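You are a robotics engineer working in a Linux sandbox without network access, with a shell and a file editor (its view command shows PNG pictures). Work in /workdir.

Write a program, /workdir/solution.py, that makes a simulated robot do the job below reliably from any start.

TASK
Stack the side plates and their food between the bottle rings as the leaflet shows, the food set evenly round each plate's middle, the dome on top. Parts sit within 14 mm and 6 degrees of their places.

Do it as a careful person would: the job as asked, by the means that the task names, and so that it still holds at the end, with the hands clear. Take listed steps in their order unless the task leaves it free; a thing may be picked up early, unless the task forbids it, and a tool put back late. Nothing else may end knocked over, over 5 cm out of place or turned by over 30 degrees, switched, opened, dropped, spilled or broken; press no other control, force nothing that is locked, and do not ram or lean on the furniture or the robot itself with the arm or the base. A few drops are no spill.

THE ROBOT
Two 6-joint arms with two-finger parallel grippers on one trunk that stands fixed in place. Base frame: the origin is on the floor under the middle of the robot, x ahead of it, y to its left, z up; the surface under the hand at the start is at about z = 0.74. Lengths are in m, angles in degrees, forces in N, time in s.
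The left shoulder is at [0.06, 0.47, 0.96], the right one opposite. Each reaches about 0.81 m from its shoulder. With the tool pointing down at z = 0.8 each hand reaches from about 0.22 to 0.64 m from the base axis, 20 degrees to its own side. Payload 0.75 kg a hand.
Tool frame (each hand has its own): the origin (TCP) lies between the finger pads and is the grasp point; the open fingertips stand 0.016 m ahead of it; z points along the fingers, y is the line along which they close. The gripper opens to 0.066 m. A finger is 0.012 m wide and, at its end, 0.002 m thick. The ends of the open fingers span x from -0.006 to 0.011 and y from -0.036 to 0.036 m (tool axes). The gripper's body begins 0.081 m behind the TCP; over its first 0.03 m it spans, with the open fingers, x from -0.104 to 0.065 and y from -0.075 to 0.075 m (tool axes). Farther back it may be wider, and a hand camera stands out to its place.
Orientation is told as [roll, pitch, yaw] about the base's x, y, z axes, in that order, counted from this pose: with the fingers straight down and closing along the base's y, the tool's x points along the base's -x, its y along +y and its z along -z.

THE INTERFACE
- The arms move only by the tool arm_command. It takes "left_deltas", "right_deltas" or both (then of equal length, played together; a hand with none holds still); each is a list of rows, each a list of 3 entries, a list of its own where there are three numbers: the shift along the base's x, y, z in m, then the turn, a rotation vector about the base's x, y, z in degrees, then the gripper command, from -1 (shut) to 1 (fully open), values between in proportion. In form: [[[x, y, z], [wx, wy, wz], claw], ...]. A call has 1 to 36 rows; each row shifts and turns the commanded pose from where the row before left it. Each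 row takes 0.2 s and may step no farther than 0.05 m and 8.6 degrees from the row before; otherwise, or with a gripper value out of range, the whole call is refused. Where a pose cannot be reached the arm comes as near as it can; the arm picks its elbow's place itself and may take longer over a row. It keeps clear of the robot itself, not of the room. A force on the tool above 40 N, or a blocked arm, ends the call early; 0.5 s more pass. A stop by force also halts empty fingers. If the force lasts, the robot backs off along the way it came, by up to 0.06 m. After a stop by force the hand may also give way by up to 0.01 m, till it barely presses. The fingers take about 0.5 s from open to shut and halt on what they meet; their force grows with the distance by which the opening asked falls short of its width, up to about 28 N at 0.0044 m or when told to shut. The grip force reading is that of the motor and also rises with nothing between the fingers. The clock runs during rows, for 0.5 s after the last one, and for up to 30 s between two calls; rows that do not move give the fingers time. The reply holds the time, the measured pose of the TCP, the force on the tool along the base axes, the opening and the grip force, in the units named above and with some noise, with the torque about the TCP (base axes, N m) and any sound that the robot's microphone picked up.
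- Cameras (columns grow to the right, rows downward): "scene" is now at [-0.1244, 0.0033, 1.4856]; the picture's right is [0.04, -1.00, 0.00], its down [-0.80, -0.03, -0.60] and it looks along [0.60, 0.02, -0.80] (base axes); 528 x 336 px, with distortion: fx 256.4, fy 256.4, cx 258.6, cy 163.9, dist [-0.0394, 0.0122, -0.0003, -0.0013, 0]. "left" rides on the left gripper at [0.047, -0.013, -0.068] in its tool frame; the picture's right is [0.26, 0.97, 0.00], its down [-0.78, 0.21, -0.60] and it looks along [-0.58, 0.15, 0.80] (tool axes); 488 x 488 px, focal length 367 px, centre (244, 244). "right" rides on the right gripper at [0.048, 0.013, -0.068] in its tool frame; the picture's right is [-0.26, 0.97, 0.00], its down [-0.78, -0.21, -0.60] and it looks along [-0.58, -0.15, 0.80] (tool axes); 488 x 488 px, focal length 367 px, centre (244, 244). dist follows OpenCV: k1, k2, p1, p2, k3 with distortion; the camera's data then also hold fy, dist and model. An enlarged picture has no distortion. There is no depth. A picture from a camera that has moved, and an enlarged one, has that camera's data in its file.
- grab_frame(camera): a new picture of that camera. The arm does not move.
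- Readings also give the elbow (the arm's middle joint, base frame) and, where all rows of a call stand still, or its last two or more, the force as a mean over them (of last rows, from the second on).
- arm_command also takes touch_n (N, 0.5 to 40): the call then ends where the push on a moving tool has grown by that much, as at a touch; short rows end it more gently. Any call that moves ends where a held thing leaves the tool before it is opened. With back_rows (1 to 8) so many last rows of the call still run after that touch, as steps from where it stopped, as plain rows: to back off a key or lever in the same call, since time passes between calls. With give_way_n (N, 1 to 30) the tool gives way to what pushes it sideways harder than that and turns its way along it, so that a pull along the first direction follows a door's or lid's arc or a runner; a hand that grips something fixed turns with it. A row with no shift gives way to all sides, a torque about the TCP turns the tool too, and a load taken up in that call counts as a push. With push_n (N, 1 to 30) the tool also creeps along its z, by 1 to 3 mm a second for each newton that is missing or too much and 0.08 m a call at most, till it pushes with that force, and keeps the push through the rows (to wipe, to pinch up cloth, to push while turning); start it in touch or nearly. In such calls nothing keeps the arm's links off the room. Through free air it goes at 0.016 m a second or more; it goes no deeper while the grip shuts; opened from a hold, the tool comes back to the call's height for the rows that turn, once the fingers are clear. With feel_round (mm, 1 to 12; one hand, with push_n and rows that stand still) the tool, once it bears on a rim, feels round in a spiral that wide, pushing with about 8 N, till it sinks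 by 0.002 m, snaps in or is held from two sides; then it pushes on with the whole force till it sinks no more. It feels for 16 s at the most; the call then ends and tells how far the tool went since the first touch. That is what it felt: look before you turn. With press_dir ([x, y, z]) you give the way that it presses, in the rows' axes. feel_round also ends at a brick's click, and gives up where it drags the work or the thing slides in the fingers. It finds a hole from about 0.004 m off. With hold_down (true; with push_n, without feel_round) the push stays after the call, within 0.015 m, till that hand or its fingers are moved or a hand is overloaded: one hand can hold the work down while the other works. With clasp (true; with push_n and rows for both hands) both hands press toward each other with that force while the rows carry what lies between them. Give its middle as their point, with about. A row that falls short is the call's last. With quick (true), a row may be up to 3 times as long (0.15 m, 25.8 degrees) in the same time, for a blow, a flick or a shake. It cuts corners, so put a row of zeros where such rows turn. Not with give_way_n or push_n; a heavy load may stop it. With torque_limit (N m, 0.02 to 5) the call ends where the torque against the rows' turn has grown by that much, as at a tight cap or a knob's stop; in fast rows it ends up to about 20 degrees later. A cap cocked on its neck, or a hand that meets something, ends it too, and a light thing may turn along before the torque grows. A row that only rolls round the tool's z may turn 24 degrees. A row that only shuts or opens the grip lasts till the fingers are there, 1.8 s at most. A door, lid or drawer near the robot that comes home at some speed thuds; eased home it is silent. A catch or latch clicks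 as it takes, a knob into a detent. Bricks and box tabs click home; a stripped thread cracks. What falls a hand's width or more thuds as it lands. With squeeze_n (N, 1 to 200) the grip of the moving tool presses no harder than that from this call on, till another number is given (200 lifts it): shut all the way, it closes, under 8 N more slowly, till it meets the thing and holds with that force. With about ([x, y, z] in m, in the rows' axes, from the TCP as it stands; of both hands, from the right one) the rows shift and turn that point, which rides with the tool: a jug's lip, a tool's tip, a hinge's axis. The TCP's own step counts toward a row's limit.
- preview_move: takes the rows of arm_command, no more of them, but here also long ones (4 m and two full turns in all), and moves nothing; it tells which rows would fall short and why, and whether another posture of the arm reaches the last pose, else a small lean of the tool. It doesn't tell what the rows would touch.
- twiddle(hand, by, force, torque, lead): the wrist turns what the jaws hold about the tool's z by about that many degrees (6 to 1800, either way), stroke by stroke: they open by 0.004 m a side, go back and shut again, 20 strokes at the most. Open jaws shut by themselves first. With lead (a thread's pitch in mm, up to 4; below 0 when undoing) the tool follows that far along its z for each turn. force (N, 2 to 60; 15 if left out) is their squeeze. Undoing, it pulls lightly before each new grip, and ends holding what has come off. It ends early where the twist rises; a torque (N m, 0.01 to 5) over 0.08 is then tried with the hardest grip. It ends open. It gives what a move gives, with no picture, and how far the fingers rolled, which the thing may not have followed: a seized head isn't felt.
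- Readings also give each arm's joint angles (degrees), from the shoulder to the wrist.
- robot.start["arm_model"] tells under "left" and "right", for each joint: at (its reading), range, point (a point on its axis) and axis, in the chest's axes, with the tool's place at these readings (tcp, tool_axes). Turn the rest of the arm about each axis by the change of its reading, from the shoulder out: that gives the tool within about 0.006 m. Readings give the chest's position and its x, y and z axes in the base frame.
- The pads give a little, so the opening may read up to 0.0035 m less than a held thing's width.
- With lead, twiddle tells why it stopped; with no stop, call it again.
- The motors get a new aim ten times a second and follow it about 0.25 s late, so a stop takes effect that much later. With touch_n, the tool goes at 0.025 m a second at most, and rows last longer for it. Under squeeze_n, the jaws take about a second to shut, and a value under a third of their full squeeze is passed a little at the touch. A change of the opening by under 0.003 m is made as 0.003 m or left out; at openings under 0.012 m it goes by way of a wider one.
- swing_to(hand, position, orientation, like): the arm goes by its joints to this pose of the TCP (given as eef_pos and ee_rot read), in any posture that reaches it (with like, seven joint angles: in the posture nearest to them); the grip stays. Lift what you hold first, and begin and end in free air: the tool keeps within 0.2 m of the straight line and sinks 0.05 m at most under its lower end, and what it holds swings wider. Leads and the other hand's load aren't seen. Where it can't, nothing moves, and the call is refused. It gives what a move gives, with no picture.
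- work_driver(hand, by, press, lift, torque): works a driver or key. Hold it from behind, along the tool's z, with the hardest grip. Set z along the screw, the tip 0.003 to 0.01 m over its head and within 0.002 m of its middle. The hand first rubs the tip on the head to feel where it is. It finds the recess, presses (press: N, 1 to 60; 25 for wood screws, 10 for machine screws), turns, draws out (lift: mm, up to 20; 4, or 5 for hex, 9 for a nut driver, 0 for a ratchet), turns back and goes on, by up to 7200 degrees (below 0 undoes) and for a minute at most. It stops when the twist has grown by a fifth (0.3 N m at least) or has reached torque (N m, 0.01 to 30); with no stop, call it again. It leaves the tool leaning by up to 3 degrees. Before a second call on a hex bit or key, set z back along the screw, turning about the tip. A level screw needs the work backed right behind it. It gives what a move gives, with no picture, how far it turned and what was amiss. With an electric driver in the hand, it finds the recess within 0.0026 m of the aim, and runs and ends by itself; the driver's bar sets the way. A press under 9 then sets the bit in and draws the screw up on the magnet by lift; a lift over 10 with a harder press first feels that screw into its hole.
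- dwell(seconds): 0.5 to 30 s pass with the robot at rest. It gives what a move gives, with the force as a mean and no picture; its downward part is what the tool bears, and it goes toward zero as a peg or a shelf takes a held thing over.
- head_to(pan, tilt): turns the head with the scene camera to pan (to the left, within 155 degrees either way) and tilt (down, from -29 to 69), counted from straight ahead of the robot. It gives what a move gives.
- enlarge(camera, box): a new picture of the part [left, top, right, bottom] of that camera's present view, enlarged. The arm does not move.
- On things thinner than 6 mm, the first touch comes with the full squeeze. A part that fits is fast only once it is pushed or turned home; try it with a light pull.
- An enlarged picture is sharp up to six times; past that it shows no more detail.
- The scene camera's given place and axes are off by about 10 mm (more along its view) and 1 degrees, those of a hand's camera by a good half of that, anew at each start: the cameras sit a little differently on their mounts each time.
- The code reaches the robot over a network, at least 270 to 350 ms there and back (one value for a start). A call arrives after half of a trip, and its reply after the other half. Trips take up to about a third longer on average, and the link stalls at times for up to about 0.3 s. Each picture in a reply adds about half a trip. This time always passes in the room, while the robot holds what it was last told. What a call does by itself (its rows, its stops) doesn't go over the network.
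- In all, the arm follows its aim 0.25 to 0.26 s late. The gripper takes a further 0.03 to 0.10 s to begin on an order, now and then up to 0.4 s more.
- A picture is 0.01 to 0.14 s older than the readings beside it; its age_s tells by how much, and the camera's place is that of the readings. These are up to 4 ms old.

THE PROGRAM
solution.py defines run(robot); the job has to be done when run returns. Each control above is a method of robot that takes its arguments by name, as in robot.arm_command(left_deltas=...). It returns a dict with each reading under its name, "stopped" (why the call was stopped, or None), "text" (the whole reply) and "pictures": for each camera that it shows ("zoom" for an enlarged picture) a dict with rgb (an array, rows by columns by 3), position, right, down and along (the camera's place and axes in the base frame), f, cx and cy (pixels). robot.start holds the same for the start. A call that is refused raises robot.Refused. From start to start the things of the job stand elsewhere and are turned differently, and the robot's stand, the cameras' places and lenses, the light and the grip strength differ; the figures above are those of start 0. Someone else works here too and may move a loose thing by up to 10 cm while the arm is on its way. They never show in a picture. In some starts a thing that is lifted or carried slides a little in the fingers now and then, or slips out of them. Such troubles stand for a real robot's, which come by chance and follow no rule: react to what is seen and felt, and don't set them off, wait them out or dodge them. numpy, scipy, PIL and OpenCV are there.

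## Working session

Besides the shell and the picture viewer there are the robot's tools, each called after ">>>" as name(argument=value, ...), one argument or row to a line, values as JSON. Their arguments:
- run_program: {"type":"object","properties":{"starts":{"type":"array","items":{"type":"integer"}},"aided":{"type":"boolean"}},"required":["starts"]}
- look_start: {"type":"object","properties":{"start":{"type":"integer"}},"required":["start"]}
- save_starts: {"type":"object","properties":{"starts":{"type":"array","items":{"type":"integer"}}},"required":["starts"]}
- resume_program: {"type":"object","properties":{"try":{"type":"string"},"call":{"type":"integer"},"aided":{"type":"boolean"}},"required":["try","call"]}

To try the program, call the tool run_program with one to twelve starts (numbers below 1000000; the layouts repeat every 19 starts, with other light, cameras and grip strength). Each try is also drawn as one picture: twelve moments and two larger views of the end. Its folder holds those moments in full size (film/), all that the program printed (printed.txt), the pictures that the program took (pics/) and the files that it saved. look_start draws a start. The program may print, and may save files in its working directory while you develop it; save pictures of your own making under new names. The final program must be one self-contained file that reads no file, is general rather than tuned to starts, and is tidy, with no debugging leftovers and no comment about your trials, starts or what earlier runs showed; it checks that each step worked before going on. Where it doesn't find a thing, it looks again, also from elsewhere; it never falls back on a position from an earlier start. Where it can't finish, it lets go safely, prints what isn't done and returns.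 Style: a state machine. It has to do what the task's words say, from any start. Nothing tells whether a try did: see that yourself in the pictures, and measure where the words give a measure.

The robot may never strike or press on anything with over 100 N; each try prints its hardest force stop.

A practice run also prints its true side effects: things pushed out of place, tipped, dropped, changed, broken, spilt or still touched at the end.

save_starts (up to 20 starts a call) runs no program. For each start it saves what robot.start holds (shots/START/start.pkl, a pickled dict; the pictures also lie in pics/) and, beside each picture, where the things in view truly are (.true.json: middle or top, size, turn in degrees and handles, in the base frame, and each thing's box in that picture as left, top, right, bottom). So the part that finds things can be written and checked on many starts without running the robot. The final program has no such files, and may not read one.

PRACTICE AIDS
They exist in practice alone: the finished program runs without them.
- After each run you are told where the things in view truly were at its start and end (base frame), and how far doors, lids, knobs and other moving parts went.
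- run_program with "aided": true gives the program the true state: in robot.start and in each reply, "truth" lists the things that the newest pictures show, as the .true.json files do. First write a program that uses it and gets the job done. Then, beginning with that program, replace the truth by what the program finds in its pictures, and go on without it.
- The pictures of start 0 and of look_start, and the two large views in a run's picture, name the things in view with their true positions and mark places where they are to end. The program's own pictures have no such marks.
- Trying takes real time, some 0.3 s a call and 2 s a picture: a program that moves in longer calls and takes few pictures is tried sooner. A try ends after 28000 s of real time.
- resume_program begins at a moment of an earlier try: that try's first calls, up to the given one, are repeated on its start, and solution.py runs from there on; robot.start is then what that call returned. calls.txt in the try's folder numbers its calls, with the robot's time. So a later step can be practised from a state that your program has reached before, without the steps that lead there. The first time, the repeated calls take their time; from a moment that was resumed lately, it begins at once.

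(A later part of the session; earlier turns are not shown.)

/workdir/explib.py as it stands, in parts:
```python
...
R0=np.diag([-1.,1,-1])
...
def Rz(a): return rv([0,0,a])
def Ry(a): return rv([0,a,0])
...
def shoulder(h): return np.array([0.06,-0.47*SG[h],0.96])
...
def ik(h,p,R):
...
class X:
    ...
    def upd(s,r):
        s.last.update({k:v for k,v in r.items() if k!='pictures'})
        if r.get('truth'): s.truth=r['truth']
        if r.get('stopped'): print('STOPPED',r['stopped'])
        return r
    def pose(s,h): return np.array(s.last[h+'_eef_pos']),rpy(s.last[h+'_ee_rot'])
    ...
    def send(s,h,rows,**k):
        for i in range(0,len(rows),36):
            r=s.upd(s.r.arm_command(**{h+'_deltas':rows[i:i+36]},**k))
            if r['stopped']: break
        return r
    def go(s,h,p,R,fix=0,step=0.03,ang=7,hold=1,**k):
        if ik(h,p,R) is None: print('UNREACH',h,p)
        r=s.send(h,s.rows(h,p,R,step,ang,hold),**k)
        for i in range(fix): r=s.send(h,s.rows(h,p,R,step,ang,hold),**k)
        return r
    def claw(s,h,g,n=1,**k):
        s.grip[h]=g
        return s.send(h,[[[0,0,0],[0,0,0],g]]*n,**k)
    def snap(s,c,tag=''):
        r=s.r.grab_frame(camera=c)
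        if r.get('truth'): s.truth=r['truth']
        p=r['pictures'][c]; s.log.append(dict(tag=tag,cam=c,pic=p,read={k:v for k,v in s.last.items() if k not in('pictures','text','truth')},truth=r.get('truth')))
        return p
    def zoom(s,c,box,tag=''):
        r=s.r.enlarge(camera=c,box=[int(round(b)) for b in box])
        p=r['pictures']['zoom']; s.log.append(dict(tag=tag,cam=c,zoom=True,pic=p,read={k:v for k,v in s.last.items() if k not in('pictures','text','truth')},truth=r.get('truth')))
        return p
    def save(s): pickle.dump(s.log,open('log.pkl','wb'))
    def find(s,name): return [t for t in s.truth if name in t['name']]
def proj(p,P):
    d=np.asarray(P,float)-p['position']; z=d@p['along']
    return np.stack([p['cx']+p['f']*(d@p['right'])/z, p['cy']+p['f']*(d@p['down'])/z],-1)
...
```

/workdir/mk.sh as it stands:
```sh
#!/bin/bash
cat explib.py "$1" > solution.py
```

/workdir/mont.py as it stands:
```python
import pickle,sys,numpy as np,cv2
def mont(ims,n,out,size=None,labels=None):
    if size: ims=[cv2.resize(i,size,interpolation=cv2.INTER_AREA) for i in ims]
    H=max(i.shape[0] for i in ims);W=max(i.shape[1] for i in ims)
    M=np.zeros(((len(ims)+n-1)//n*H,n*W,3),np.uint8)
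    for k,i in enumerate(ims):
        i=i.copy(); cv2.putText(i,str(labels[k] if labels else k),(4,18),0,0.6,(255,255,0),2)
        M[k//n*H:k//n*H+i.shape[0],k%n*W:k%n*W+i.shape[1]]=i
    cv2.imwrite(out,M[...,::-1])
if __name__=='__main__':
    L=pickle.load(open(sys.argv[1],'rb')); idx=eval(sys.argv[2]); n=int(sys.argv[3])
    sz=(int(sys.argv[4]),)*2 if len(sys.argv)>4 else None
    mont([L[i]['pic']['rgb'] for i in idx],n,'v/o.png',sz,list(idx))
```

View /workdir/v/o1.png

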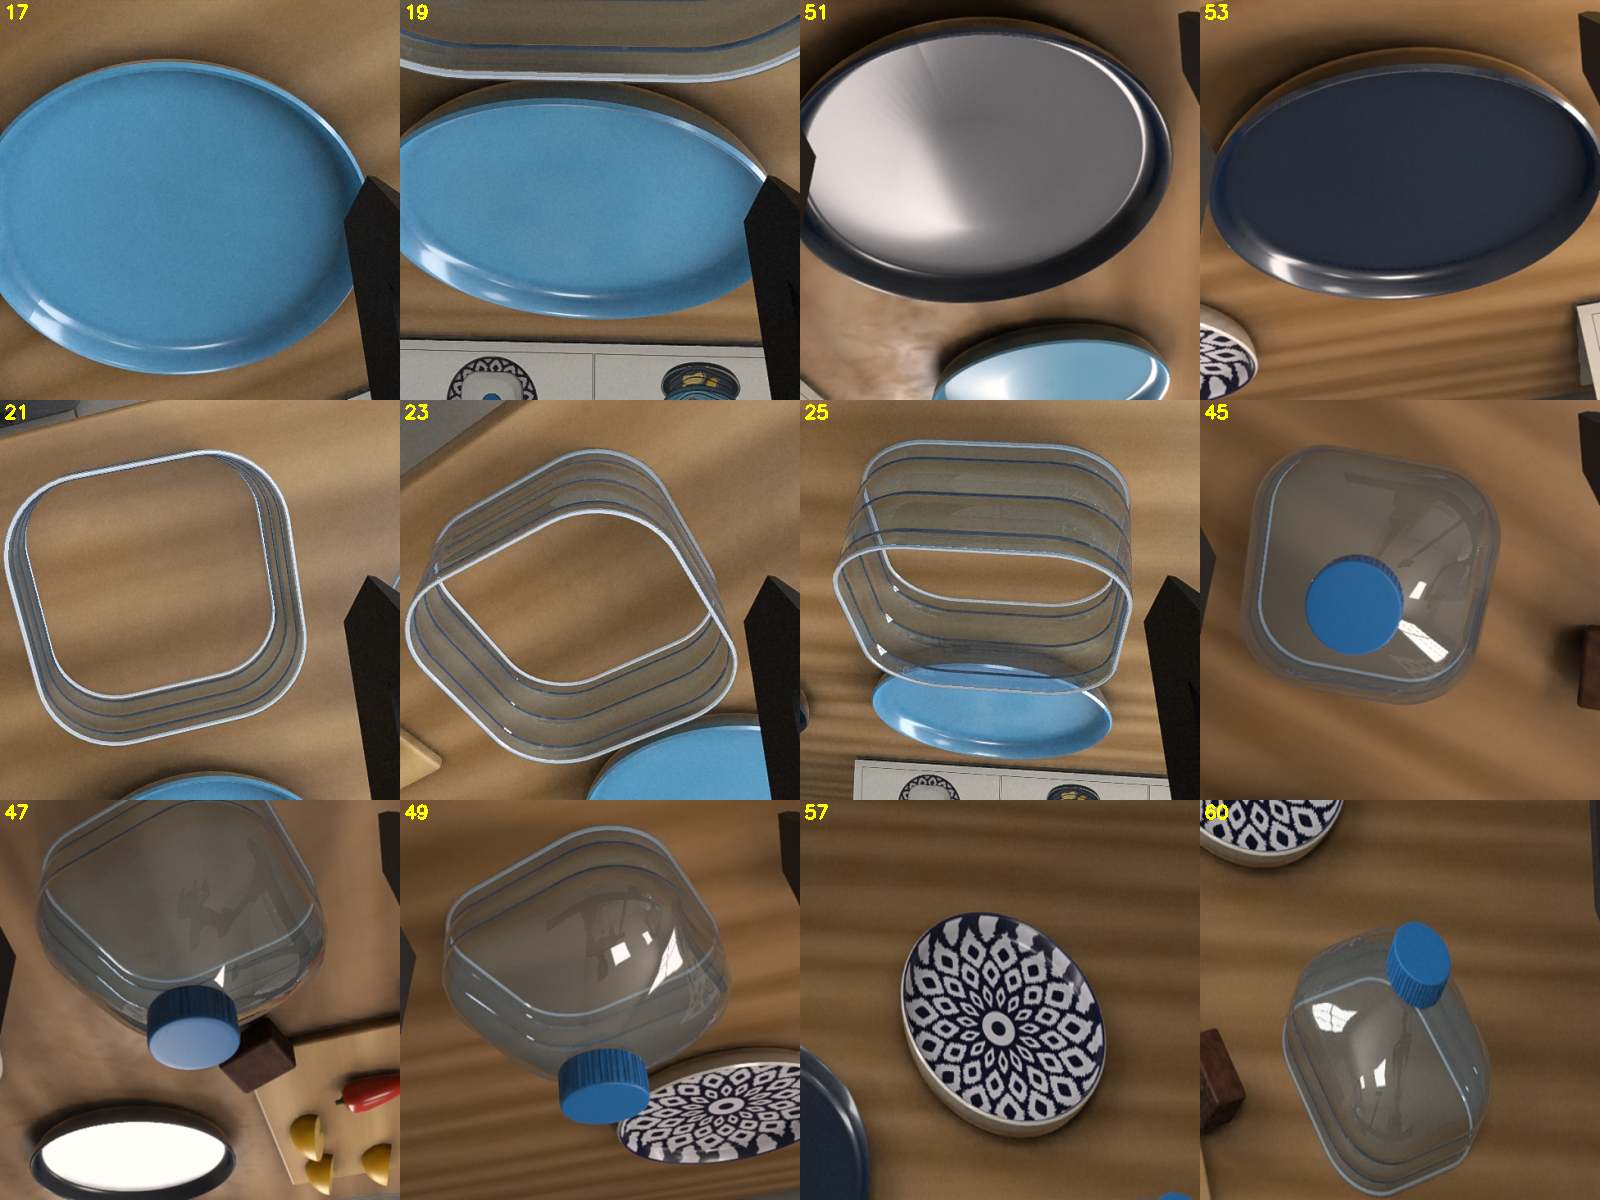

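View /workdir/v/o.png

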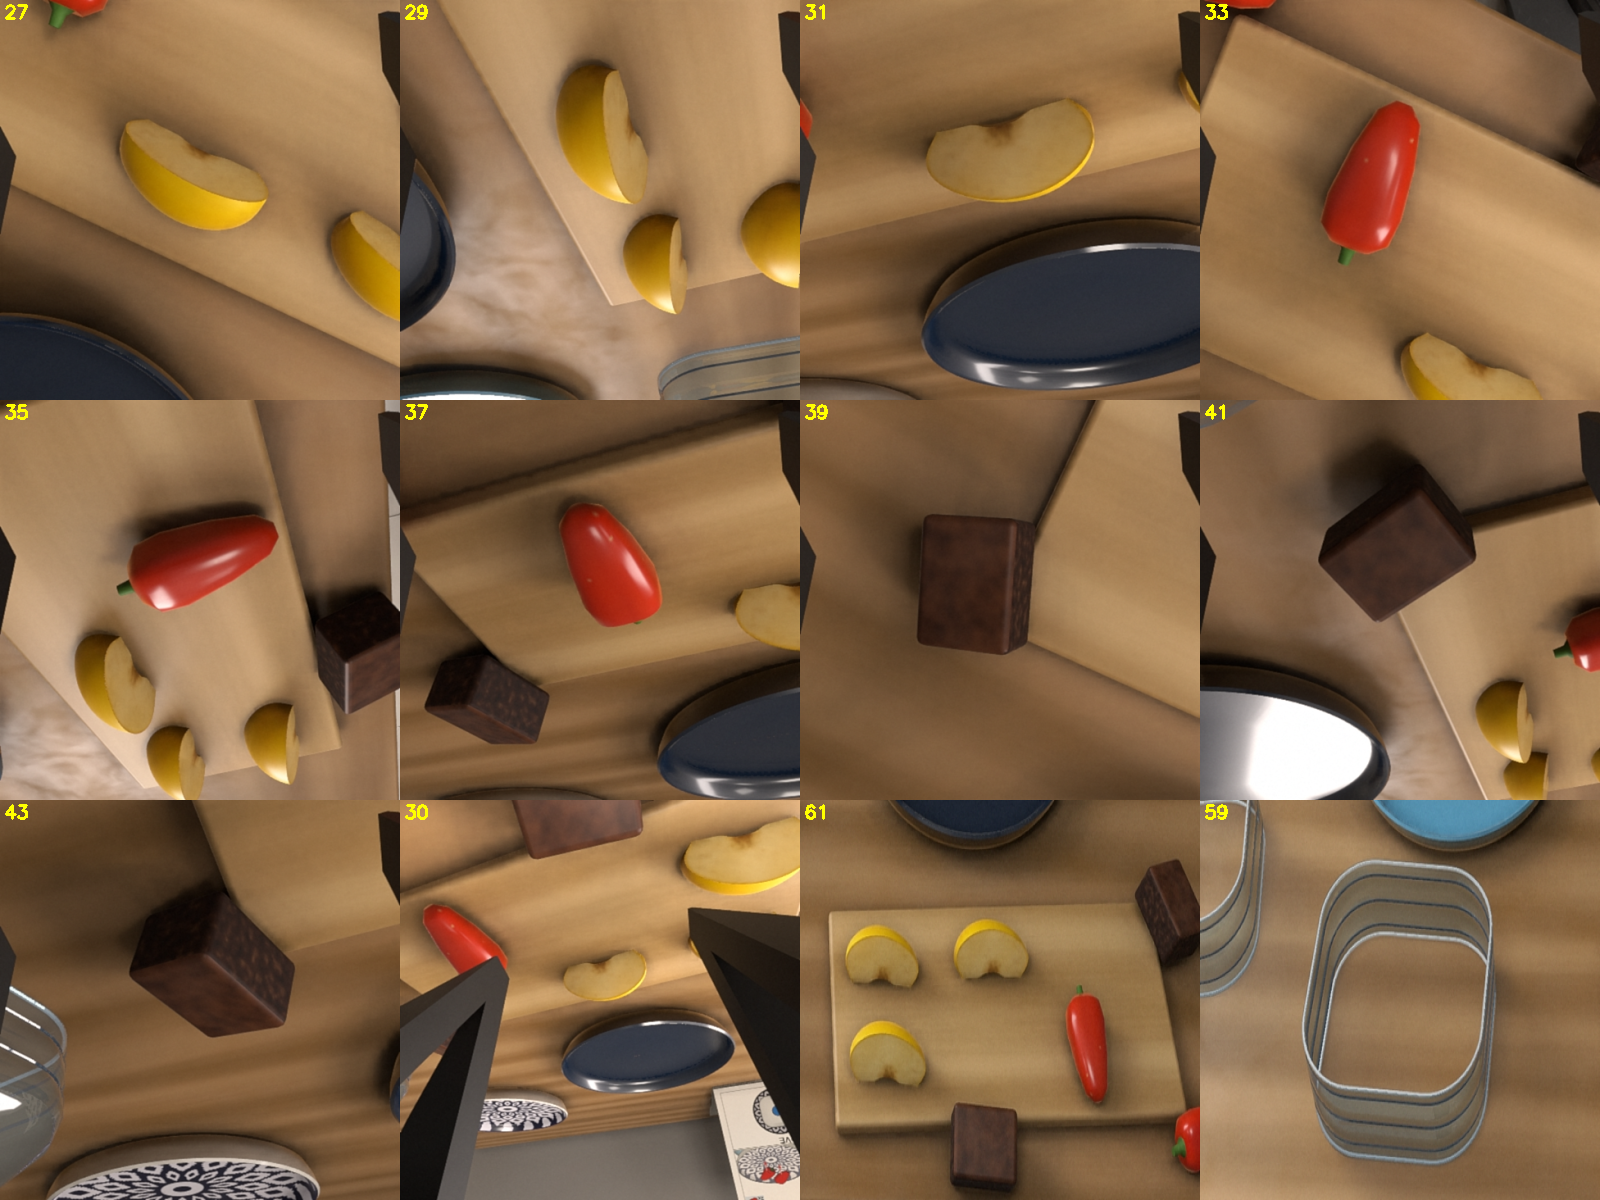

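```bash
cd /workdir; cat > leaf.py <<'E'
import pickle,numpy as np,cv2
L=pickle.load(open('runs/004_start0/log.pkl','rb'))
base=cv2.imread('runs/003_start0/pics/004_zoom.png')[...,::-1].copy()
g=base.astype(float); m=((g.min(2)>120)&(g.max(2)-g.min(2)<40)).astype(np.uint8)
m=cv2.morphologyEx(m,cv2.MORPH_CLOSE,np.ones((3,3)))
c=max(cv2.findContours(m,0,1)[0],key=cv2.contourArea)
q=cv2.approxPolyDP(cv2.convexHull(c),6,True)[:,0].astype(np.float32); print(q)
s=q.sum(1);d=q[:,0]-q[:,1]
q=np.array([q[s.argmin()],q[d.argmax()],q[s.argmax()],q[d.argmin()]])
W,H=3360,2240
H0=cv2.getPerspectiveTransform(q,np.float32([[0,0],[W,0],[W,H],[0,H]]))
R=cv2.warpPerspective(base,H0,(W,H),flags=cv2.INTER_CUBIC)
sift=cv2.SIFT_create(contrastThreshold=0.01)
def reg(im,ref,sc):
    r=cv2.resize(ref,None,fx=sc,fy=sc,interpolation=cv2.INTER_AREA)
    k0,d0=sift.detectAndCompute(cv2.cvtColor(r,7),None);k1,d1=sift.detectAndCompute(cv2.cvtColor(im,7),None)
    ms=[a for a,b in cv2.BFMatcher().knnMatch(d1,d0,k=2) if a.distance<0.8*b.distance]
    Hh,inl=cv2.findHomography(np.float32([k1[a.queryIdx].pt for a in ms]),(np.float32([k0[a.trainIdx].pt for a in ms])+.5)/sc-.5,cv2.RANSAC,8)
    print(inl.sum(),end=' ');return Hh
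Hs={}
for i in (0,4,8,12):
    p=L[i]['pic']; Hh=reg(cv2.resize(p['rgb'],None,fx=2,fy=2,interpolation=cv2.INTER_CUBIC),R,0.25)@np.array([[2,0,.5],[0,2,.5],[0,0,1]])
    Hs[i]=Hh
    for j in (1,2,3):
        z=L[i+j]['pic']; k=p['f']/z['f']
        A=np.array([[k,0,p['cx']-.5-k*(z['cx']-.5)],[0,k,p['cy']-.5-k*(z['cy']-.5)],[0,0,1]])
        Hs[i+j]=Hh@A
out=R.copy()
for k in (5,6,7,8):
    im=cv2.imread(f'runs/003_start0/pics/00{k}_zoom.png')[...,::-1].copy(); Hh=reg(im,R,0.25)
    w=cv2.warpPerspective(im,Hh,(W,H),flags=cv2.INTER_CUBIC); mk=cv2.erode(cv2.warpPerspective(np.ones(im.shape[:2],np.uint8),Hh,(W,H)),np.ones((21,21)))>0
    out[mk]=w[mk]
pickle.dump(Hs,open('v/Hs.pkl','wb'))
for i in (14,13,1,3,5,6,10,11,2,7):
    im=L[i]['pic']['rgb']
    w=cv2.warpPerspective(im,Hs[i],(W,H),flags=cv2.INTER_CUBIC); mk=cv2.erode(cv2.warpPerspective(np.ones(im.shape[:2],np.uint8),Hs[i],(W,H)),np.ones((11,11)))>0
    out[mk]=w[mk]
cv2.imwrite('v/leaf_full.png',out[...,::-1]); cv2.imwrite('v/o.png',cv2.resize(out,None,fx=.5,fy=.5,interpolation=cv2.INTER_AREA)[...,::-1])
E
python3 leaf.py
```

```text
[[132.  51.]
 [459.  74.]
 [438. 310.]
 [119. 279.]]
247 371 477 511 124 88 133 340 
```

View /workdir/v/o.png

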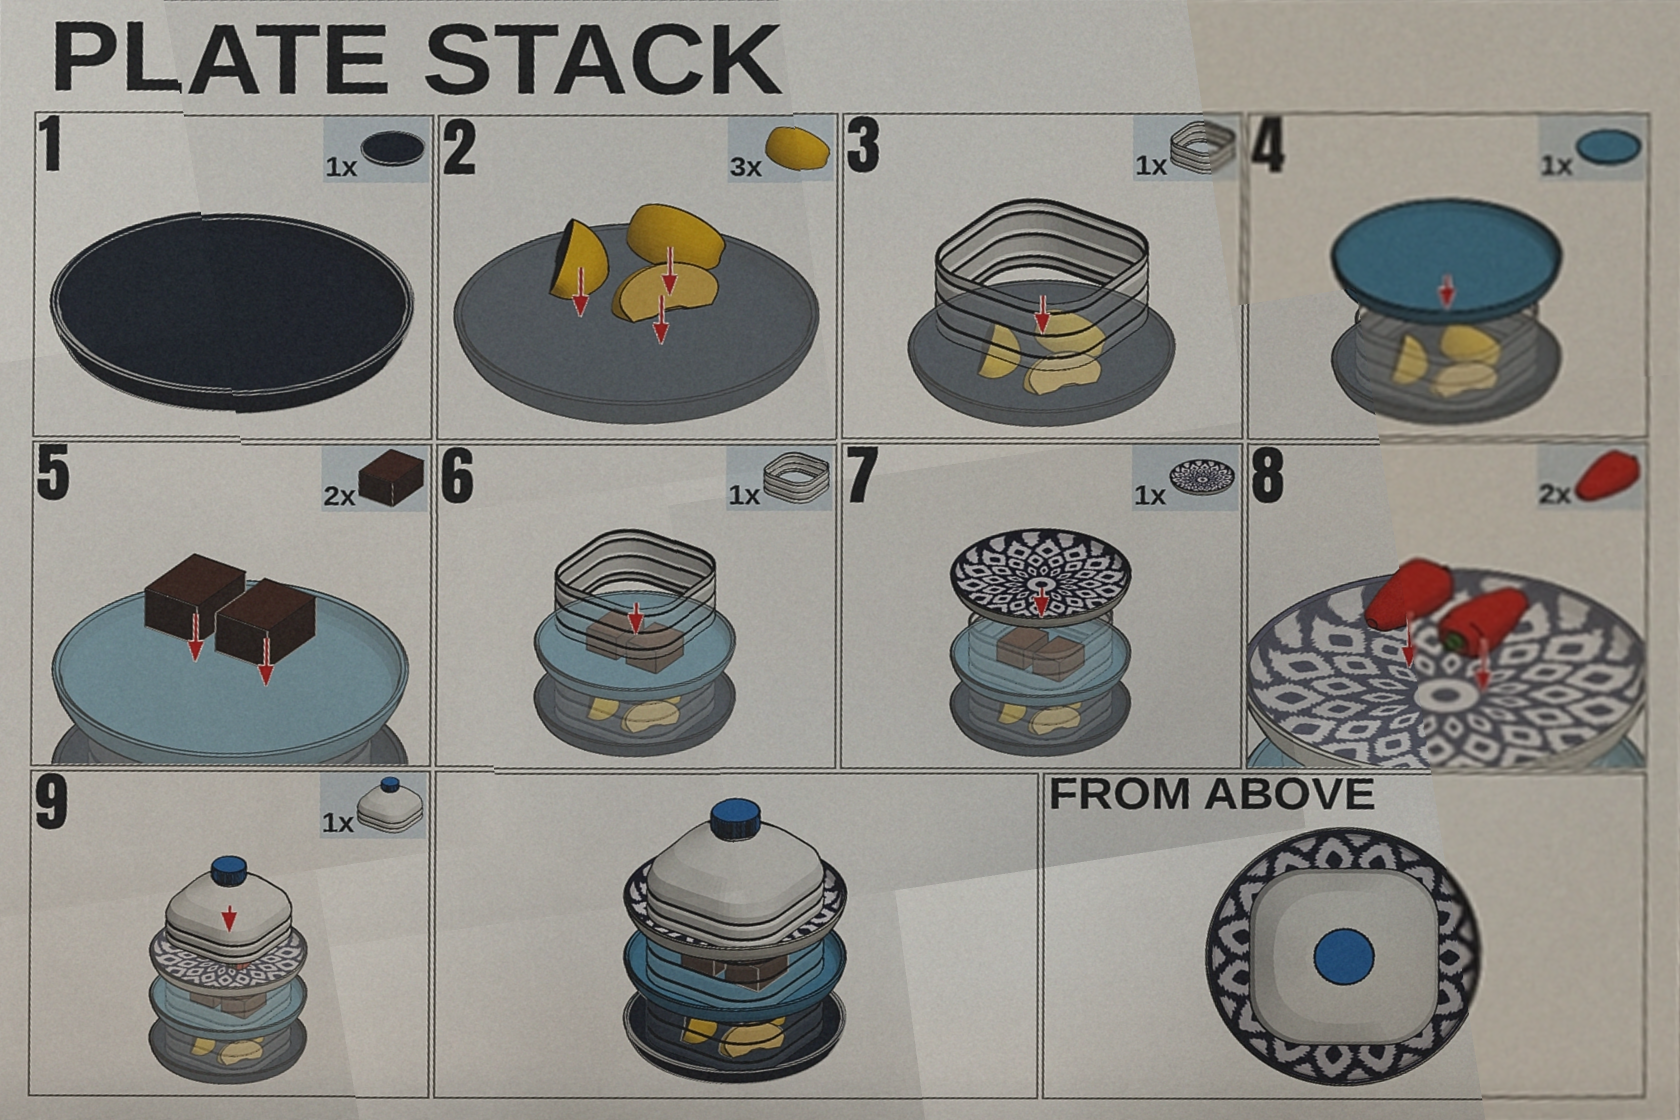

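```bash
cd /workdir
cat > e2.py <<'E'
def show(x,h,name,msg):
    t=x.find(name)[0]; p,R=x.pose(h)
    print(msg,p,x.last[h+'_ee_rot'],'F',x.last[h+'_ft_force'],'M',x.last[h+'_moment'],'w',x.last[h+'_width'],x.last[h+'_gripper_force'],'|',t['centre'],t['yaw'],t['tilt'],t['foot_top_z'])
def W(w): return 2*w/0.066-1
def run(robot):
    import time
    x=X(robot)
    x.go('left',[0.3,0.4,1.05],R0)
    x.go('right',[0.33,-0.4,1.0],R0)
    x.upd(robot.head_to(pan=-5,tilt=48)); sc=x.snap('scene')
    h='right'
    for name,tilt in (('navy',30),('navy',15),('patt',22),('navy',0)):
        c=np.array(x.find(name)[0]['centre']); d=c-shoulder(h); az=np.degrees(np.arctan2(d[1],d[0])) if name!='navy' else 42
        u=np.array([np.cos(np.radians(az)),np.sin(np.radians(az)),0])
        R=Rz(az)@Ry(-tilt)@Rz(90)@R0
        tip=c-u*0.0885; tip[2]=0.749
        if tilt<20: tip-=u*0.002
        g=tip-R[:,2]*0.016
        print(name,tilt,ik(h,g,R))
        x.grip[h]=W(0.024)
        x.go(h,g+[0,0,0.12],R); x.go(h,g+[0,0,0.03],R,fix=1); show(x,h,name,'above'); x.snap(h,'above')
        r=x.go(h,g-[0,0,0.02],R,step=0.004,touch_n=4,hold=0); show(x,h,name,'touch'); x.snap(h,'touch')
        x.send(h,[[[0,0,0.002],[0,0,0],x.grip[h]]]); show(x,h,name,'back')
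        x.claw(h,-1,4); show(x,h,name,'shut')
        x.send(h,[[[0,0,0.005],[0,0,0],-1]]*4); show(x,h,name,'lift2')
        x.send(h,[[[0,0,0.01],[0,0,0],-1]]*6); show(x,h,name,'lift8'); x.snap(h,'lifted')
        uu,v=proj(sc,c+[0,0,0.04]); x.zoom('scene',[uu-60,v-40,uu+72,v+44],'lifted'); show(x,h,name,'lift8')
        x.upd(robot.dwell(seconds=5)); show(x,h,name,'dwell')
        r=x.send(h,[[[0,0,-0.004],[0,0,0],-1]]*25,touch_n=4); show(x,h,name,'down')
        x.claw(h,W(0.024),4); show(x,h,name,'open')
        x.send(h,[[[0,0,0.01],[0,0,0],x.grip[h]]]*10); show(x,h,name,'clear')
    x.save()
E
./mk.sh e2.py
```

```text
(no output)
```

>>> run_program(
  starts=[0],
  aided=true,
)

```text
start 0: the program ran to its end; ended at 127 s after 68 calls; force stops 0; side effects: none; picture: runs/005_start0/film.png
truly, at the start (base frame, m): navy side plate middle [0.574, -0.143, 0.75], turned -88.0 degrees; pale blue side plate middle [0.58, 0.109, 0.75], turned -91.0 degrees; patterned side plate middle [0.69, -0.382, 0.75], turned -89.0 degrees; bottle ring middle [0.46, 0.328, 0.77], turned -84.0 degrees; bottle ring middle [0.372, 0.134, 0.77], turned -93.0 degrees; bottle dome middle [0.447, -0.439, 0.792], turned 107.0 degrees; apple piece middle [0.407, -0.063, 0.764], turned -94.0 degrees; apple piece middle [0.351, -0.065, 0.764], turned -94.0 degrees; apple piece middle [0.412, -0.148, 0.764], turned -88.0 degrees; brownie middle [0.299, -0.131, 0.758], turned 86.0 degrees; brownie middle [0.433, -0.294, 0.76], turned -157.0 degrees; mini pepper middle [0.354, -0.215, 0.761], turned 5.0 degrees; mini pepper middle [0.311, -0.295, 0.752], turned 112.0 degrees; snack board middle [0.381, -0.154, 0.745], turned -88.0 degrees
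truly, at the end (base frame, m): navy side plate middle [0.56, -0.162, 0.75], turned -93.0 degrees; pale blue side plate middle [0.58, 0.109, 0.75], turned -91.0 degrees; patterned side plate middle [0.685, -0.384, 0.75], turned -92.0 degrees; bottle ring middle [0.46, 0.328, 0.77], turned -84.0 degrees; bottle ring middle [0.372, 0.134, 0.77], turned -93.0 degrees; bottle dome middle [0.447, -0.439, 0.792], turned 107.0 degrees; apple piece middle [0.407, -0.063, 0.764], turned -94.0 degrees; apple piece middle [0.351, -0.065, 0.764], turned -94.0 degrees; apple piece middle [0.412, -0.148, 0.764], turned -88.0 degrees; brownie middle [0.299, -0.131, 0.758], turned 86.0 degrees; brownie middle [0.433, -0.294, 0.76], turned -157.0 degrees; mini pepper middle [0.354, -0.215, 0.761], turned 5.0 degrees; mini pepper middle [0.311, -0.295, 0.752], turned 112.0 degrees; snack board middle [0.381, -0.154, 0.745], turned -88.0 degrees
.9] F [3.4, 0.4, -3.0] M [-0.02, 0.12, -0.02] w 0.0038 28.4 | [0.686, -0.384, 0.806] -92.0 4 [0.788, 0.824]
open [ 0.5941 -0.3941  0.8261] [-21.4, -0.3, 97.8] F [3.7, 1.2, -1.2] M [-0.04, 0.18, -0.04] w 0.0238 0.1 | [0.685, -0.384, 0.75] -92.0 0 [0.74, 0.76]
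clear [ 0.5947 -0.3936  0.915 ] [-20.5, -0.4, 98.0] F [0.5, 0.2, -5.4] M [0.06, -0.12, -0.07] w 0.0238 0.0 | [0.685, -0.384, 0.75] -92.0 0 [0.74, 0.76]
navy 0 [  29.9124   46.6675    0.       75.0719    0.       58.2606 -102.0876]
above [ 0.5047 -0.2129  0.7946] [-0.2, 0.3, 132.4] F [-1.0, -1.4, 3.0] M [0.13, -0.09, 0.08] w 0.0238 0.0 | [0.573, -0.153, 0.75] -94.0 0 [0.74, 0.76]
STOPPED stopped in row 11 (right hand): the force on the tool changed by as much as was asked; the commanded pose now lies on the row's line, as far along as the tool got
touch [ 0.5048 -0.2124  0.7624] [0.0, 0.1, 132.3] F [-0.9, 0.3, 0.9] M [-0.01, -0.19, -0.07] w 0.0238 0.0 | [0.573, -0.153, 0.75] -94.0 0 [0.74, 0.76]
back [ 0.5047 -0.2124  0.7625] [0.1, 0.1, 132.3] F [1.1, -0.2, -1.0] M [0.04, -0.22, -0.04] w 0.0238 0.8 | [0.573, -0.153, 0.75] -94.0 0 [0.74, 0.76]
shut [ 0.5056 -0.2123  0.7628] [-0.2, 0.2, 132.3] F [8.6, 4.8, -0.2] M [0.21, -0.2, -0.05] w 0.008 28.0 | [0.571, -0.155, 0.75] -94.0 0 [0.74, 0.76]
lift2 [ 0.5045 -0.2129  0.7771] [0.1, 0.1, 132.3] F [4.2, 3.1, -5.3] M [0.3, -0.43, 0.0] w 0.007 27.3 | [0.569, -0.156, 0.757] -94.0 5 [0.736, 0.778]
lift8 [ 0.5024 -0.2144  0.83  ] [1.3, -0.1, 132.3] F [0.7, -0.3, -7.9] M [0.14, -0.17, -0.04] w 0.0038 28.1 | [0.56, -0.16, 0.782] -90.0 23 [0.721, 0.844]
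lift8 [ 0.5024 -0.2144  0.83  ] [1.3, -0.1, 132.3] F [0.7, -0.3, -7.9] M [0.14, -0.17, -0.04] w 0.0038 28.1 | [0.56, -0.16, 0.783] -90.0 23 [0.721, 0.845]
dwell [ 0.5034 -0.2136  0.8329] [1.0, -0.1, 132.3] F [2.3, 1.2, -6.7] M [0.01, -0.07, -0.03] w 0.0038 28.5 | [0.56, -0.16, 0.784] -90.0 24 [0.72, 0.847]
STOPPED stopped in row 9 (right hand): the force on the tool changed by as much as was asked; the commanded pose now lies on the row's line, as far along as the tool got
down [ 0.507  -0.2115  0.8237] [-0.2, 0.2, 132.3] F [-6.1, -3.2, -2.6] M [0.24, -0.37, -0.01] w 0.0038 28.0 | [0.566, -0.157, 0.779] -91.0 20 [0.723, 0.835]
open [ 0.5054 -0.2129  0.824 ] [0.4, 0.2, 132.3] F [-2.1, -2.0, -0.5] M [-0.06, 0.11, 0.06] w 0.0238 0.0 | [0.56, -0.162, 0.75] -93.0 0 [0.74, 0.76]
clear [ 0.5056 -0.2126  0.9147] [1.4, 0.0, 132.3] F [0.8, -0.6, -5.4] M [0.09, -0.08, 0.05] w 0.0238 0.1 | [0.56, -0.162, 0.75] -93.0 0 [0.74, 0.76]
```

```bash
cd /workdir; head -32 runs/005_start0/printed.txt | cut -c1-200; python3 mont.py runs/005_start0/log.pkl "[1,2,3,4,9,10,11,12]" 4 380
```

```text
navy 30 [  27.9882   36.2298    0.      104.1148   34.0451   12.4883 -135.6065]
above [ 0.5032 -0.2091  0.7928] [-29.9, 0.2, 132.3] F [2.1, -0.1, 1.9] M [0.0, -0.13, 0.02] w 0.0241 0.1 | [0.574, -0.143, 0.75] -88.0 0 [0.74, 0.76]
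STOPPED stopped in row 10 (right hand): the force on the tool changed by as much as was asked; the commanded pose now lies on the row's line, as far along as the tool got
touch [ 0.5001 -0.2097  0.7621] [-29.7, 0.1, 132.1] F [0.2, -0.7, -0.7] M [0.04, 0.0, 0.09] w 0.0234 0.2 | [0.574, -0.143, 0.75] -88.0 0 [0.74, 0.76]
back [ 0.5    -0.2098  0.7621] [-29.6, 0.2, 132.2] F [2.9, 0.1, -3.4] M [0.04, -0.14, 0.0] w 0.0234 0.0 | [0.574, -0.143, 0.75] -88.0 0 [0.74, 0.76]
shut [ 0.5002 -0.2091  0.7638] [-29.6, 0.1, 132.2] F [1.8, 0.5, 0.0] M [-0.2, 0.09, 0.03] w 0.0038 28.5 | [0.577, -0.152, 0.756] -94.0 4 [0.737, 0.775]
lift2 [ 0.4958 -0.2111  0.77  ] [-28.1, -0.3, 132.3] F [8.7, 3.9, -11.9] M [-0.16, 0.05, 0.0] w 0.0038 28.0 | [0.572, -0.154, 0.76] -94.0 3 [0.743, 0.777]
lift8 [ 0.492  -0.2135  0.8249] [-27.2, -0.5, 132.1] F [-1.1, -0.1, -11.0] M [-0.17, 0.07, 0.02] w 0.0038 27.9 | [0.568, -0.156, 0.814] -94.0 2 [0.799, 0.828]
lift8 [ 0.492  -0.2135  0.8249] [-27.2, -0.5, 132.1] F [-1.1, -0.1, -11.0] M [-0.17, 0.07, 0.02] w 0.0038 27.9 | [0.567, -0.156, 0.814] -94.0 2 [0.799, 0.828]
dwell [ 0.4938 -0.213   0.8275] [-27.5, -0.4, 132.1] F [0.5, -0.3, -9.2] M [-0.13, 0.11, 0.01] w 0.0038 27.7 | [0.569, -0.155, 0.816] -94.0 2 [0.801, 0.832]
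STOPPED stopped in row 5 (right hand): the force on the tool changed by as much as was asked; the commanded pose now lies on the row's line, as far along as the tool got
down [ 0.4973 -0.2102  0.8279] [-28.9, -0.3, 132.1] F [4.3, 2.9, -0.5] M [-0.24, 0.41, -0.03] w 0.0038 28.4 | [0.573, -0.153, 0.819] -94.0 4 [0.801, 0.838]
open [ 0.499  -0.2099  0.8287] [-29.4, 0.0, 132.0] F [0.4, 0.7, -1.2] M [0.01, 0.1, -0.02] w 0.0238 0.1 | [0.574, -0.153, 0.75] -94.0 0 [0.74, 0.76]
clear [ 0.4999 -0.2099  0.9183] [-28.2, -0.1, 132.2] F [-0.6, -0.8, -5.6] M [0.1, -0.15, 0.07] w 0.0238 0.0 | [0.574, -0.153, 0.75] -94.0 0 [0.74, 0.76]
navy 15 [  28.3963   39.0635    0.       92.2429    6.2091   34.2529 -108.2951]
above [ 0.5028 -0.2157  0.7943] [-15.0, 0.1, 132.0] F [-0.6, -1.2, 3.6] M [0.01, -0.12, -0.07] w 0.0238 0.0 | [0.574, -0.153, 0.75] -94.0 0 [0.74, 0.76]
STOPPED stopped in row 6 (right hand): the force on the tool changed by as much as was asked; the commanded pose now lies on the row's line, as far along as the tool got
touch [ 0.4991 -0.2165  0.7748] [-13.8, -0.3, 132.4] F [0.3, -0.1, -1.8] M [0.06, -0.11, -0.04] w 0.0238 0.2 | [0.574, -0.153, 0.75] -94.0 0 [0.74, 0.76]
back [ 0.4983 -0.2169  0.7749] [-13.5, -0.4, 132.5] F [-3.1, -1.9, -2.2] M [0.06, -0.03, -0.07] w 0.0238 0.0 | [0.574, -0.153, 0.75] -94.0 0 [0.74, 0.76]
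shut [ 0.4999 -0.216   0.7768] [-13.9, -0.3, 132.4] F [0.7, 0.3, -2.1] M [-0.1, 0.01, -0.03] w 0.0 21.7 | [0.573, -0.153, 0.75] -94.0 0 [0.74, 0.76]
lift2 [ 0.4967 -0.217   0.7899] [-13.2, -0.6, 132.7] F [0.0, -0.1, -6.2] M [0.02, -0.09, 0.03] w 0.0 22.4 | [0.573, -0.153, 0.75] -94.0 0 [0.74, 0.76]
lift8 [ 0.498  -0.2161  0.848 ] [-13.1, -0.7, 133.0] F [0.3, -0.5, -6.2] M [0.07, -0.07, 0.09] w 0.0 22.5 | [0.573, -0.153, 0.75] -94.0 0 [0.74, 0.76]
lift8 [ 0.498  -0.2161  0.848 ] [-13.1, -0.7, 133.0] F [0.3, -0.5, -6.2] M [0.07, -0.07, 0.09] w 0.0 22.5 | [0.573, -0.153, 0.75] -94.0 0 [0.74, 0.76]
dwell [ 0.4992 -0.2151  0.8506] [-13.4, -0.6, 133.0] F [1.4, -0.1, -5.1] M [0.06, -0.07, 0.08] w 0.0 21.8 | [0.573, -0.153, 0.75] -94.0 0 [0.74, 0.76]
STOPPED stopped in row 6 (right hand): the force on the tool changed by as much as was asked; the commanded pose now lies on the row's line, as far along as the tool got
down [ 0.5023 -0.2144  0.8467] [-14.3, -0.2, 132.9] F [-0.6, -0.5, -2.4] M [0.12, -0.09, 0.07] w 0.0 21.4 | [0.573, -0.153, 0.75] -94.0 0 [0.74, 0.76]
open [ 0.5003 -0.2152  0.8468] [-13.7, -0.4, 132.9] F [-1.3, -0.6, -2.0] M [0.02, -0.13, 0.15] w 0.0241 0.1 | [0.573, -0.153, 0.75] -94.0 0 [0.74, 0.76]
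clear [ 0.5019 -0.2142  0.94  ] [-12.9, -0.7, 132.7] F [0.4, -0.9, -6.4] M [0.13, -0.12, 0.07] w 0.0241 0.1 | [0.573, -0.153, 0.75] -94.0 0 [0.74, 0.76]
patt 22 [  7.9518  40.9879   0.      90.4059   0.      26.6062 -90.    ]
above [ 0.5976 -0.395   0.7949] [-22.3, 0.0, 98.0] F [0.3, 1.1, 2.6] M [-0.03, -0.14, -0.04] w 0.0241 0.1 | [0.69, -0.382, 0.75] -89.0 0 [0.74, 0.76]
STOPPED stopped in row 10 (right hand): the force on the tool changed by as much as was asked; the commanded pose now lies on the row's line, as far along as the tool got
touch [ 0.5945 -0.3955  0.7623] [-21.9, -0.4, 97.6] F [-1.3, -0.9, 2.4] M [-0.12, -0.01, -0.06] w 0.0241 0.2 | [0.69, -0.382, 0.75] -89.0 0 [0.74, 0.76]
```

View /workdir/v/o.png

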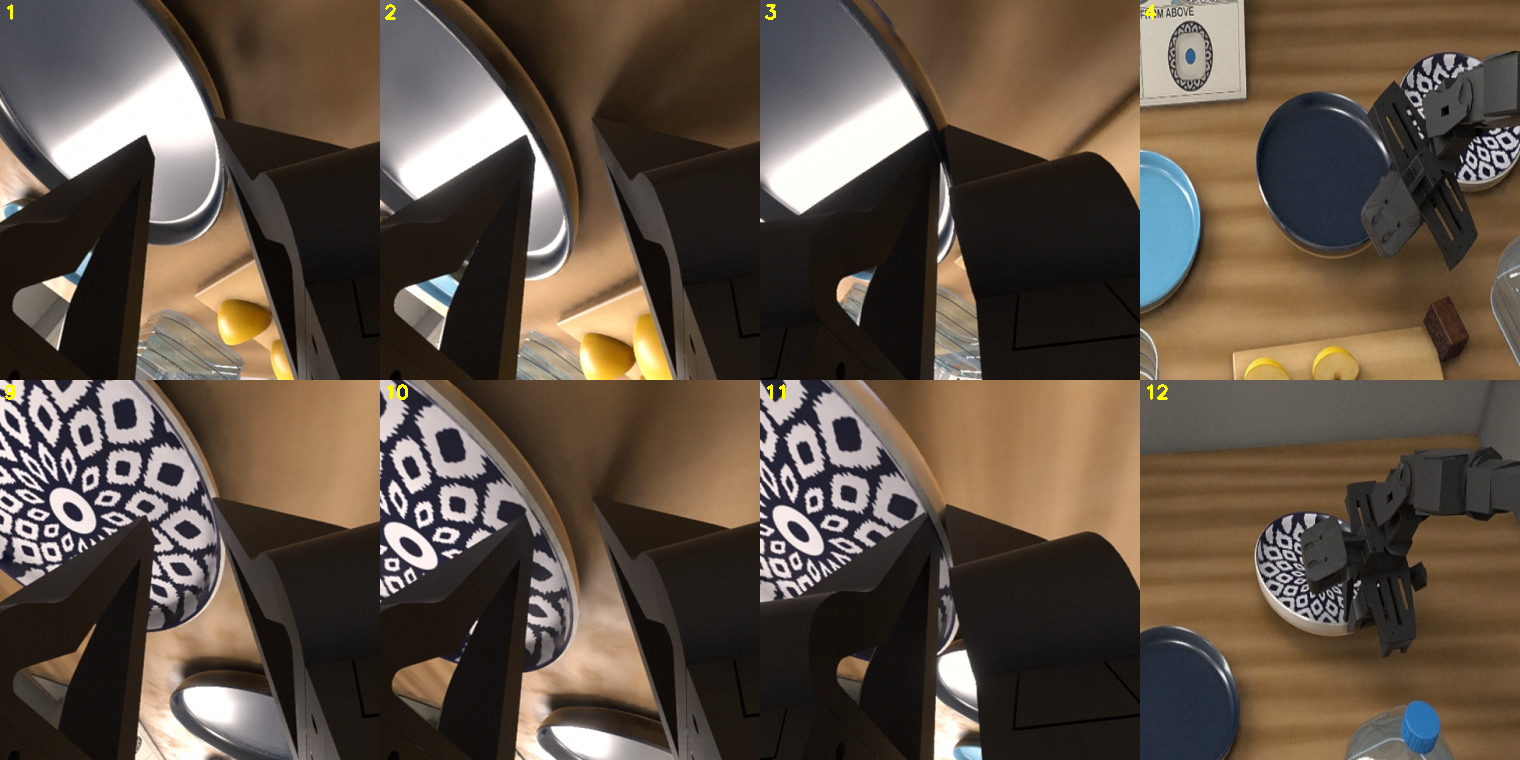

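```bash
cd /workdir
python3 -c "
import pickle
L=pickle.load(open('runs/004_start0/log.pkl','rb'))
for i in (16,17,30,55): print(L[i]['truth'][:3], {k:v for k,v in L[i]['pic'].items() if k!='rgb'})
print(L[16]['read'].keys())
"; ls runs/004_start0/pics | head -20; cat runs/004_start0/pics/0{08,09}*.json
```

```text
[{'name': 'navy side plate', 'centre': [0.574, -0.143, 0.75], 'size': [0.191, 0.191, 0.02], 'yaw': -88.0, 'tilt': 0, 'foot_top_z': [0.74, 0.76]}, {'name': 'pale blue side plate', 'centre': [0.58, 0.109, 0.75], 'size': [0.191, 0.191, 0.02], 'yaw': -91.0, 'tilt': 0, 'foot_top_z': [0.74, 0.76]}, {'name': 'patterned side plate', 'centre': [0.69, -0.382, 0.75], 'size': [0.191, 0.191, 0.02], 'yaw': -89.0, 'tilt': 0, 'foot_top_z': [0.74, 0.76]}] {'position': array([0.4295, 0.2169, 0.9883]), 'right': array([ 0.573 ,  0.8194, -0.0176]), 'down': array([ 0.6707, -0.4565,  0.5846]), 'along': array([ 0.471 , -0.3468, -0.8111]), 'f': 367.2, 'cx': 244.0, 'cy': 244.0, 'age_s': 0.052}
[{'name': 'navy side plate', 'centre': [0.574, -0.143, 0.75], 'size': [0.191, 0.191, 0.02], 'yaw': -88.0, 'tilt': 0, 'foot_top_z': [0.74, 0.76]}, {'name': 'pale blue side plate', 'centre': [0.58, 0.109, 0.75], 'size': [0.191, 0.191, 0.02], 'yaw': -91.0, 'tilt': 0, 'foot_top_z': [0.74, 0.76]}, {'name': 'patterned side plate', 'centre': [0.69, -0.382, 0.75], 'size': [0.191, 0.191, 0.02], 'yaw': -89.0, 'tilt': 0, 'foot_top_z': [0.74, 0.76]}] {'position': array([0.4296, 0.2169, 0.9883]), 'right': array([ 0.5731,  0.8194, -0.0176]), 'down': array([ 0.6706, -0.4565,  0.5848]), 'along': array([ 0.4711, -0.3469, -0.811 ]), 'f': 746.6, 'cx': 244.0, 'cy': 244.0, 'age_s': 0.03}
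[{'name': 'navy side plate', 'centre': [0.574, -0.143, 0.75], 'size': [0.191, 0.191, 0.02], 'yaw': -88.0, 'tilt': 0, 'foot_top_z': [0.74, 0.76]}, {'name': 'pale blue side plate', 'centre': [0.58, 0.109, 0.75], 'size': [0.191, 0.191, 0.02], 'yaw': -91.0, 'tilt': 0, 'foot_top_z': [0.74, 0.76]}, {'name': 'patterned side plate', 'centre': [0.69, -0.382, 0.75], 'size': [0.191, 0.191, 0.02], 'yaw': -89.0, 'tilt': 0, 'foot_top_z': [0.74, 0.76]}] {'position': array([ 0.2498, -0.1136,  0.8795]), 'right': array([0.2452, 0.9645, 0.0989]), 'down': array([ 0.5156, -0.216 ,  0.8292]), 'along': array([ 0.821 , -0.1524, -0.5502]), 'f': 367.2, 'cx': 244.0, 'cy': 244.0, 'age_s': 0.032}
[{'name': 'navy side plate', 'centre': [0.574, -0.143, 0.75], 'size': [0.191, 0.191, 0.02], 'yaw': -88.0, 'tilt': 0, 'foot_top_z': [0.74, 0.76]}, {'name': 'pale blue side plate', 'centre': [0.58, 0.109, 0.75], 'size': [0.191, 0.191, 0.02], 'yaw': -91.0, 'tilt': 0, 'foot_top_z': [0.74, 0.76]}, {'name': 'patterned side plate', 'centre': [0.69, -0.382, 0.75], 'size': [0.191, 0.191, 0.02], 'yaw': -89.0, 'tilt': 0, 'foot_top_z': [0.74, 0.76]}] {'position': array([-1.1800e-01, -1.0000e-04,  1.4938e+00]), 'right': array([-0.0015, -1.    ,  0.    ]), 'down': array([-0.7421,  0.0011, -0.6703]), 'along': array([ 0.6703, -0.001 , -0.7421]), 'f': 1525.7, 'cx': 52.0, 'cy': 190.7, 'age_s': 0.054}
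dict_keys(['stopped', 'time', 'left_eef_pos', 'left_ee_rot', 'left_ft_force', 'left_moment', 'left_width', 'left_gripper_force', 'left_joint angles', 'left_elbow', 'right_eef_pos', 'right_ee_rot', 'right_ft_force', 'right_moment', 'right_width', 'right_gripper_force', 'right_joint angles', 'right_elbow', 'chest position', 'chest axes', 'head pan, tilt', 'arm_model', "right joints allow a turn about the tool's z of", 'left_mean force', 'right_mean force', "left joints allow a turn about the tool's z of", 'left hand out of reach, approached as far as the arm can'])
000_left.json
000_left.png
000_right.json
000_right.png
000_scene.json
000_scene.png
007_left.json
007_left.png
009_zoom.json
009_zoom.png
010_zoom.json
010_zoom.png
011_zoom.json
011_zoom.png
013_left.json
013_left.png
014_zoom.json
014_zoom.png
015_zoom.json
015_zoom.png
{"position": [0.4962, 0.3037, 1.0177], "right": [-0.0643, 0.9873, -0.1452], "down": [0.4088, 0.1588, 0.8987], "along": [0.9103, -0.0016, -0.4139], "f": 1194.6, "cx": 244.0, "cy": 614.9, "age_s": 0.026}cat: 'runs/004_start0/pics/008*.json': No such file or directory
```

```bash
cd /workdir; cat > ov.py <<'E'
import pickle,sys,numpy as np,cv2
from explib import *
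from mont import mont
def circ(c,r,z,n=90):
    a=np.linspace(0,2*np.pi,n+1); return np.c_[c[0]+r*np.cos(a),c[1]+r*np.sin(a),np.full(n+1,z)]
def rsq(c,yaw,hw,rc,z,n=8):
    P=[]
    for k in range(4):
        a=np.radians(np.linspace(0,90,n)+90*k); m=np.radians(45+90*k)
        P.append(np.c_[(hw-rc)*2**.5*np.cos(m)+rc*np.cos(a),(hw-rc)*2**.5*np.sin(m)+rc*np.sin(a),np.zeros(n)])
    P=np.vstack(P+[P[0][:1]]); return P@Rz(yaw).T+[c[0],c[1],z]
def curves(truth):
    C=[]
    for t in truth:
        c=t['centre']
        if 'plate' in t['name']: C.append(circ(c,0.0955,c[2]+.01))
        if 'ring' in t['name']: C+= [rsq(c,t['yaw'],0.0645,0.035,c[2]+dz) for dz in(-.03,.03)]
        if 'dome' in t['name']: C+= [rsq(c,t['yaw'],0.0645,0.035,c[2]-.052),circ(c,0.0205,c[2]+.052)]
        if 'board' in t['name']: C.append(np.array([[.13,.0625,0],[-.13,.0625,0],[-.13,-.0625,0],[.13,-.0625,0],[.13,.0625,0]])@Rz(t['yaw']).T+[c[0],c[1],.75])
    return C
def draw(p,C,col=(0,255,0),im=None):
    im=p['rgb'].copy() if im is None else im
    for P in C:
        z=(P-p['position'])@p['along']; uv=proj(p,P)-.5
        for i in range(len(P)-1):
            if z[i]>.02 and z[i+1]>.02 and np.abs(uv[i:i+2]).max()<5000: cv2.line(im,tuple((uv[i]*16).astype(int)),tuple((uv[i+1]*16).astype(int)),col,1,cv2.LINE_AA,4)
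    return im
if __name__=='__main__':
    L=pickle.load(open(sys.argv[1],'rb')); idx=eval(sys.argv[2])
    mont([draw(L[i]['pic'],curves(L[i]['truth'])) for i in idx],4,'v/o.png',None,idx)
E
python3 ov.py runs/004_start0/log.pkl "[16,20,22,24,44,46,50,52,55,57,59,60]"; python3 -c "
import cv2; i=cv2.imread('v/o.png'); cv2.imwrite('v/o.png',cv2.resize(i,None,fx=.75,fy=.75,interpolation=cv2.INTER_AREA)[:1000])"
```

```text
(no output)
```

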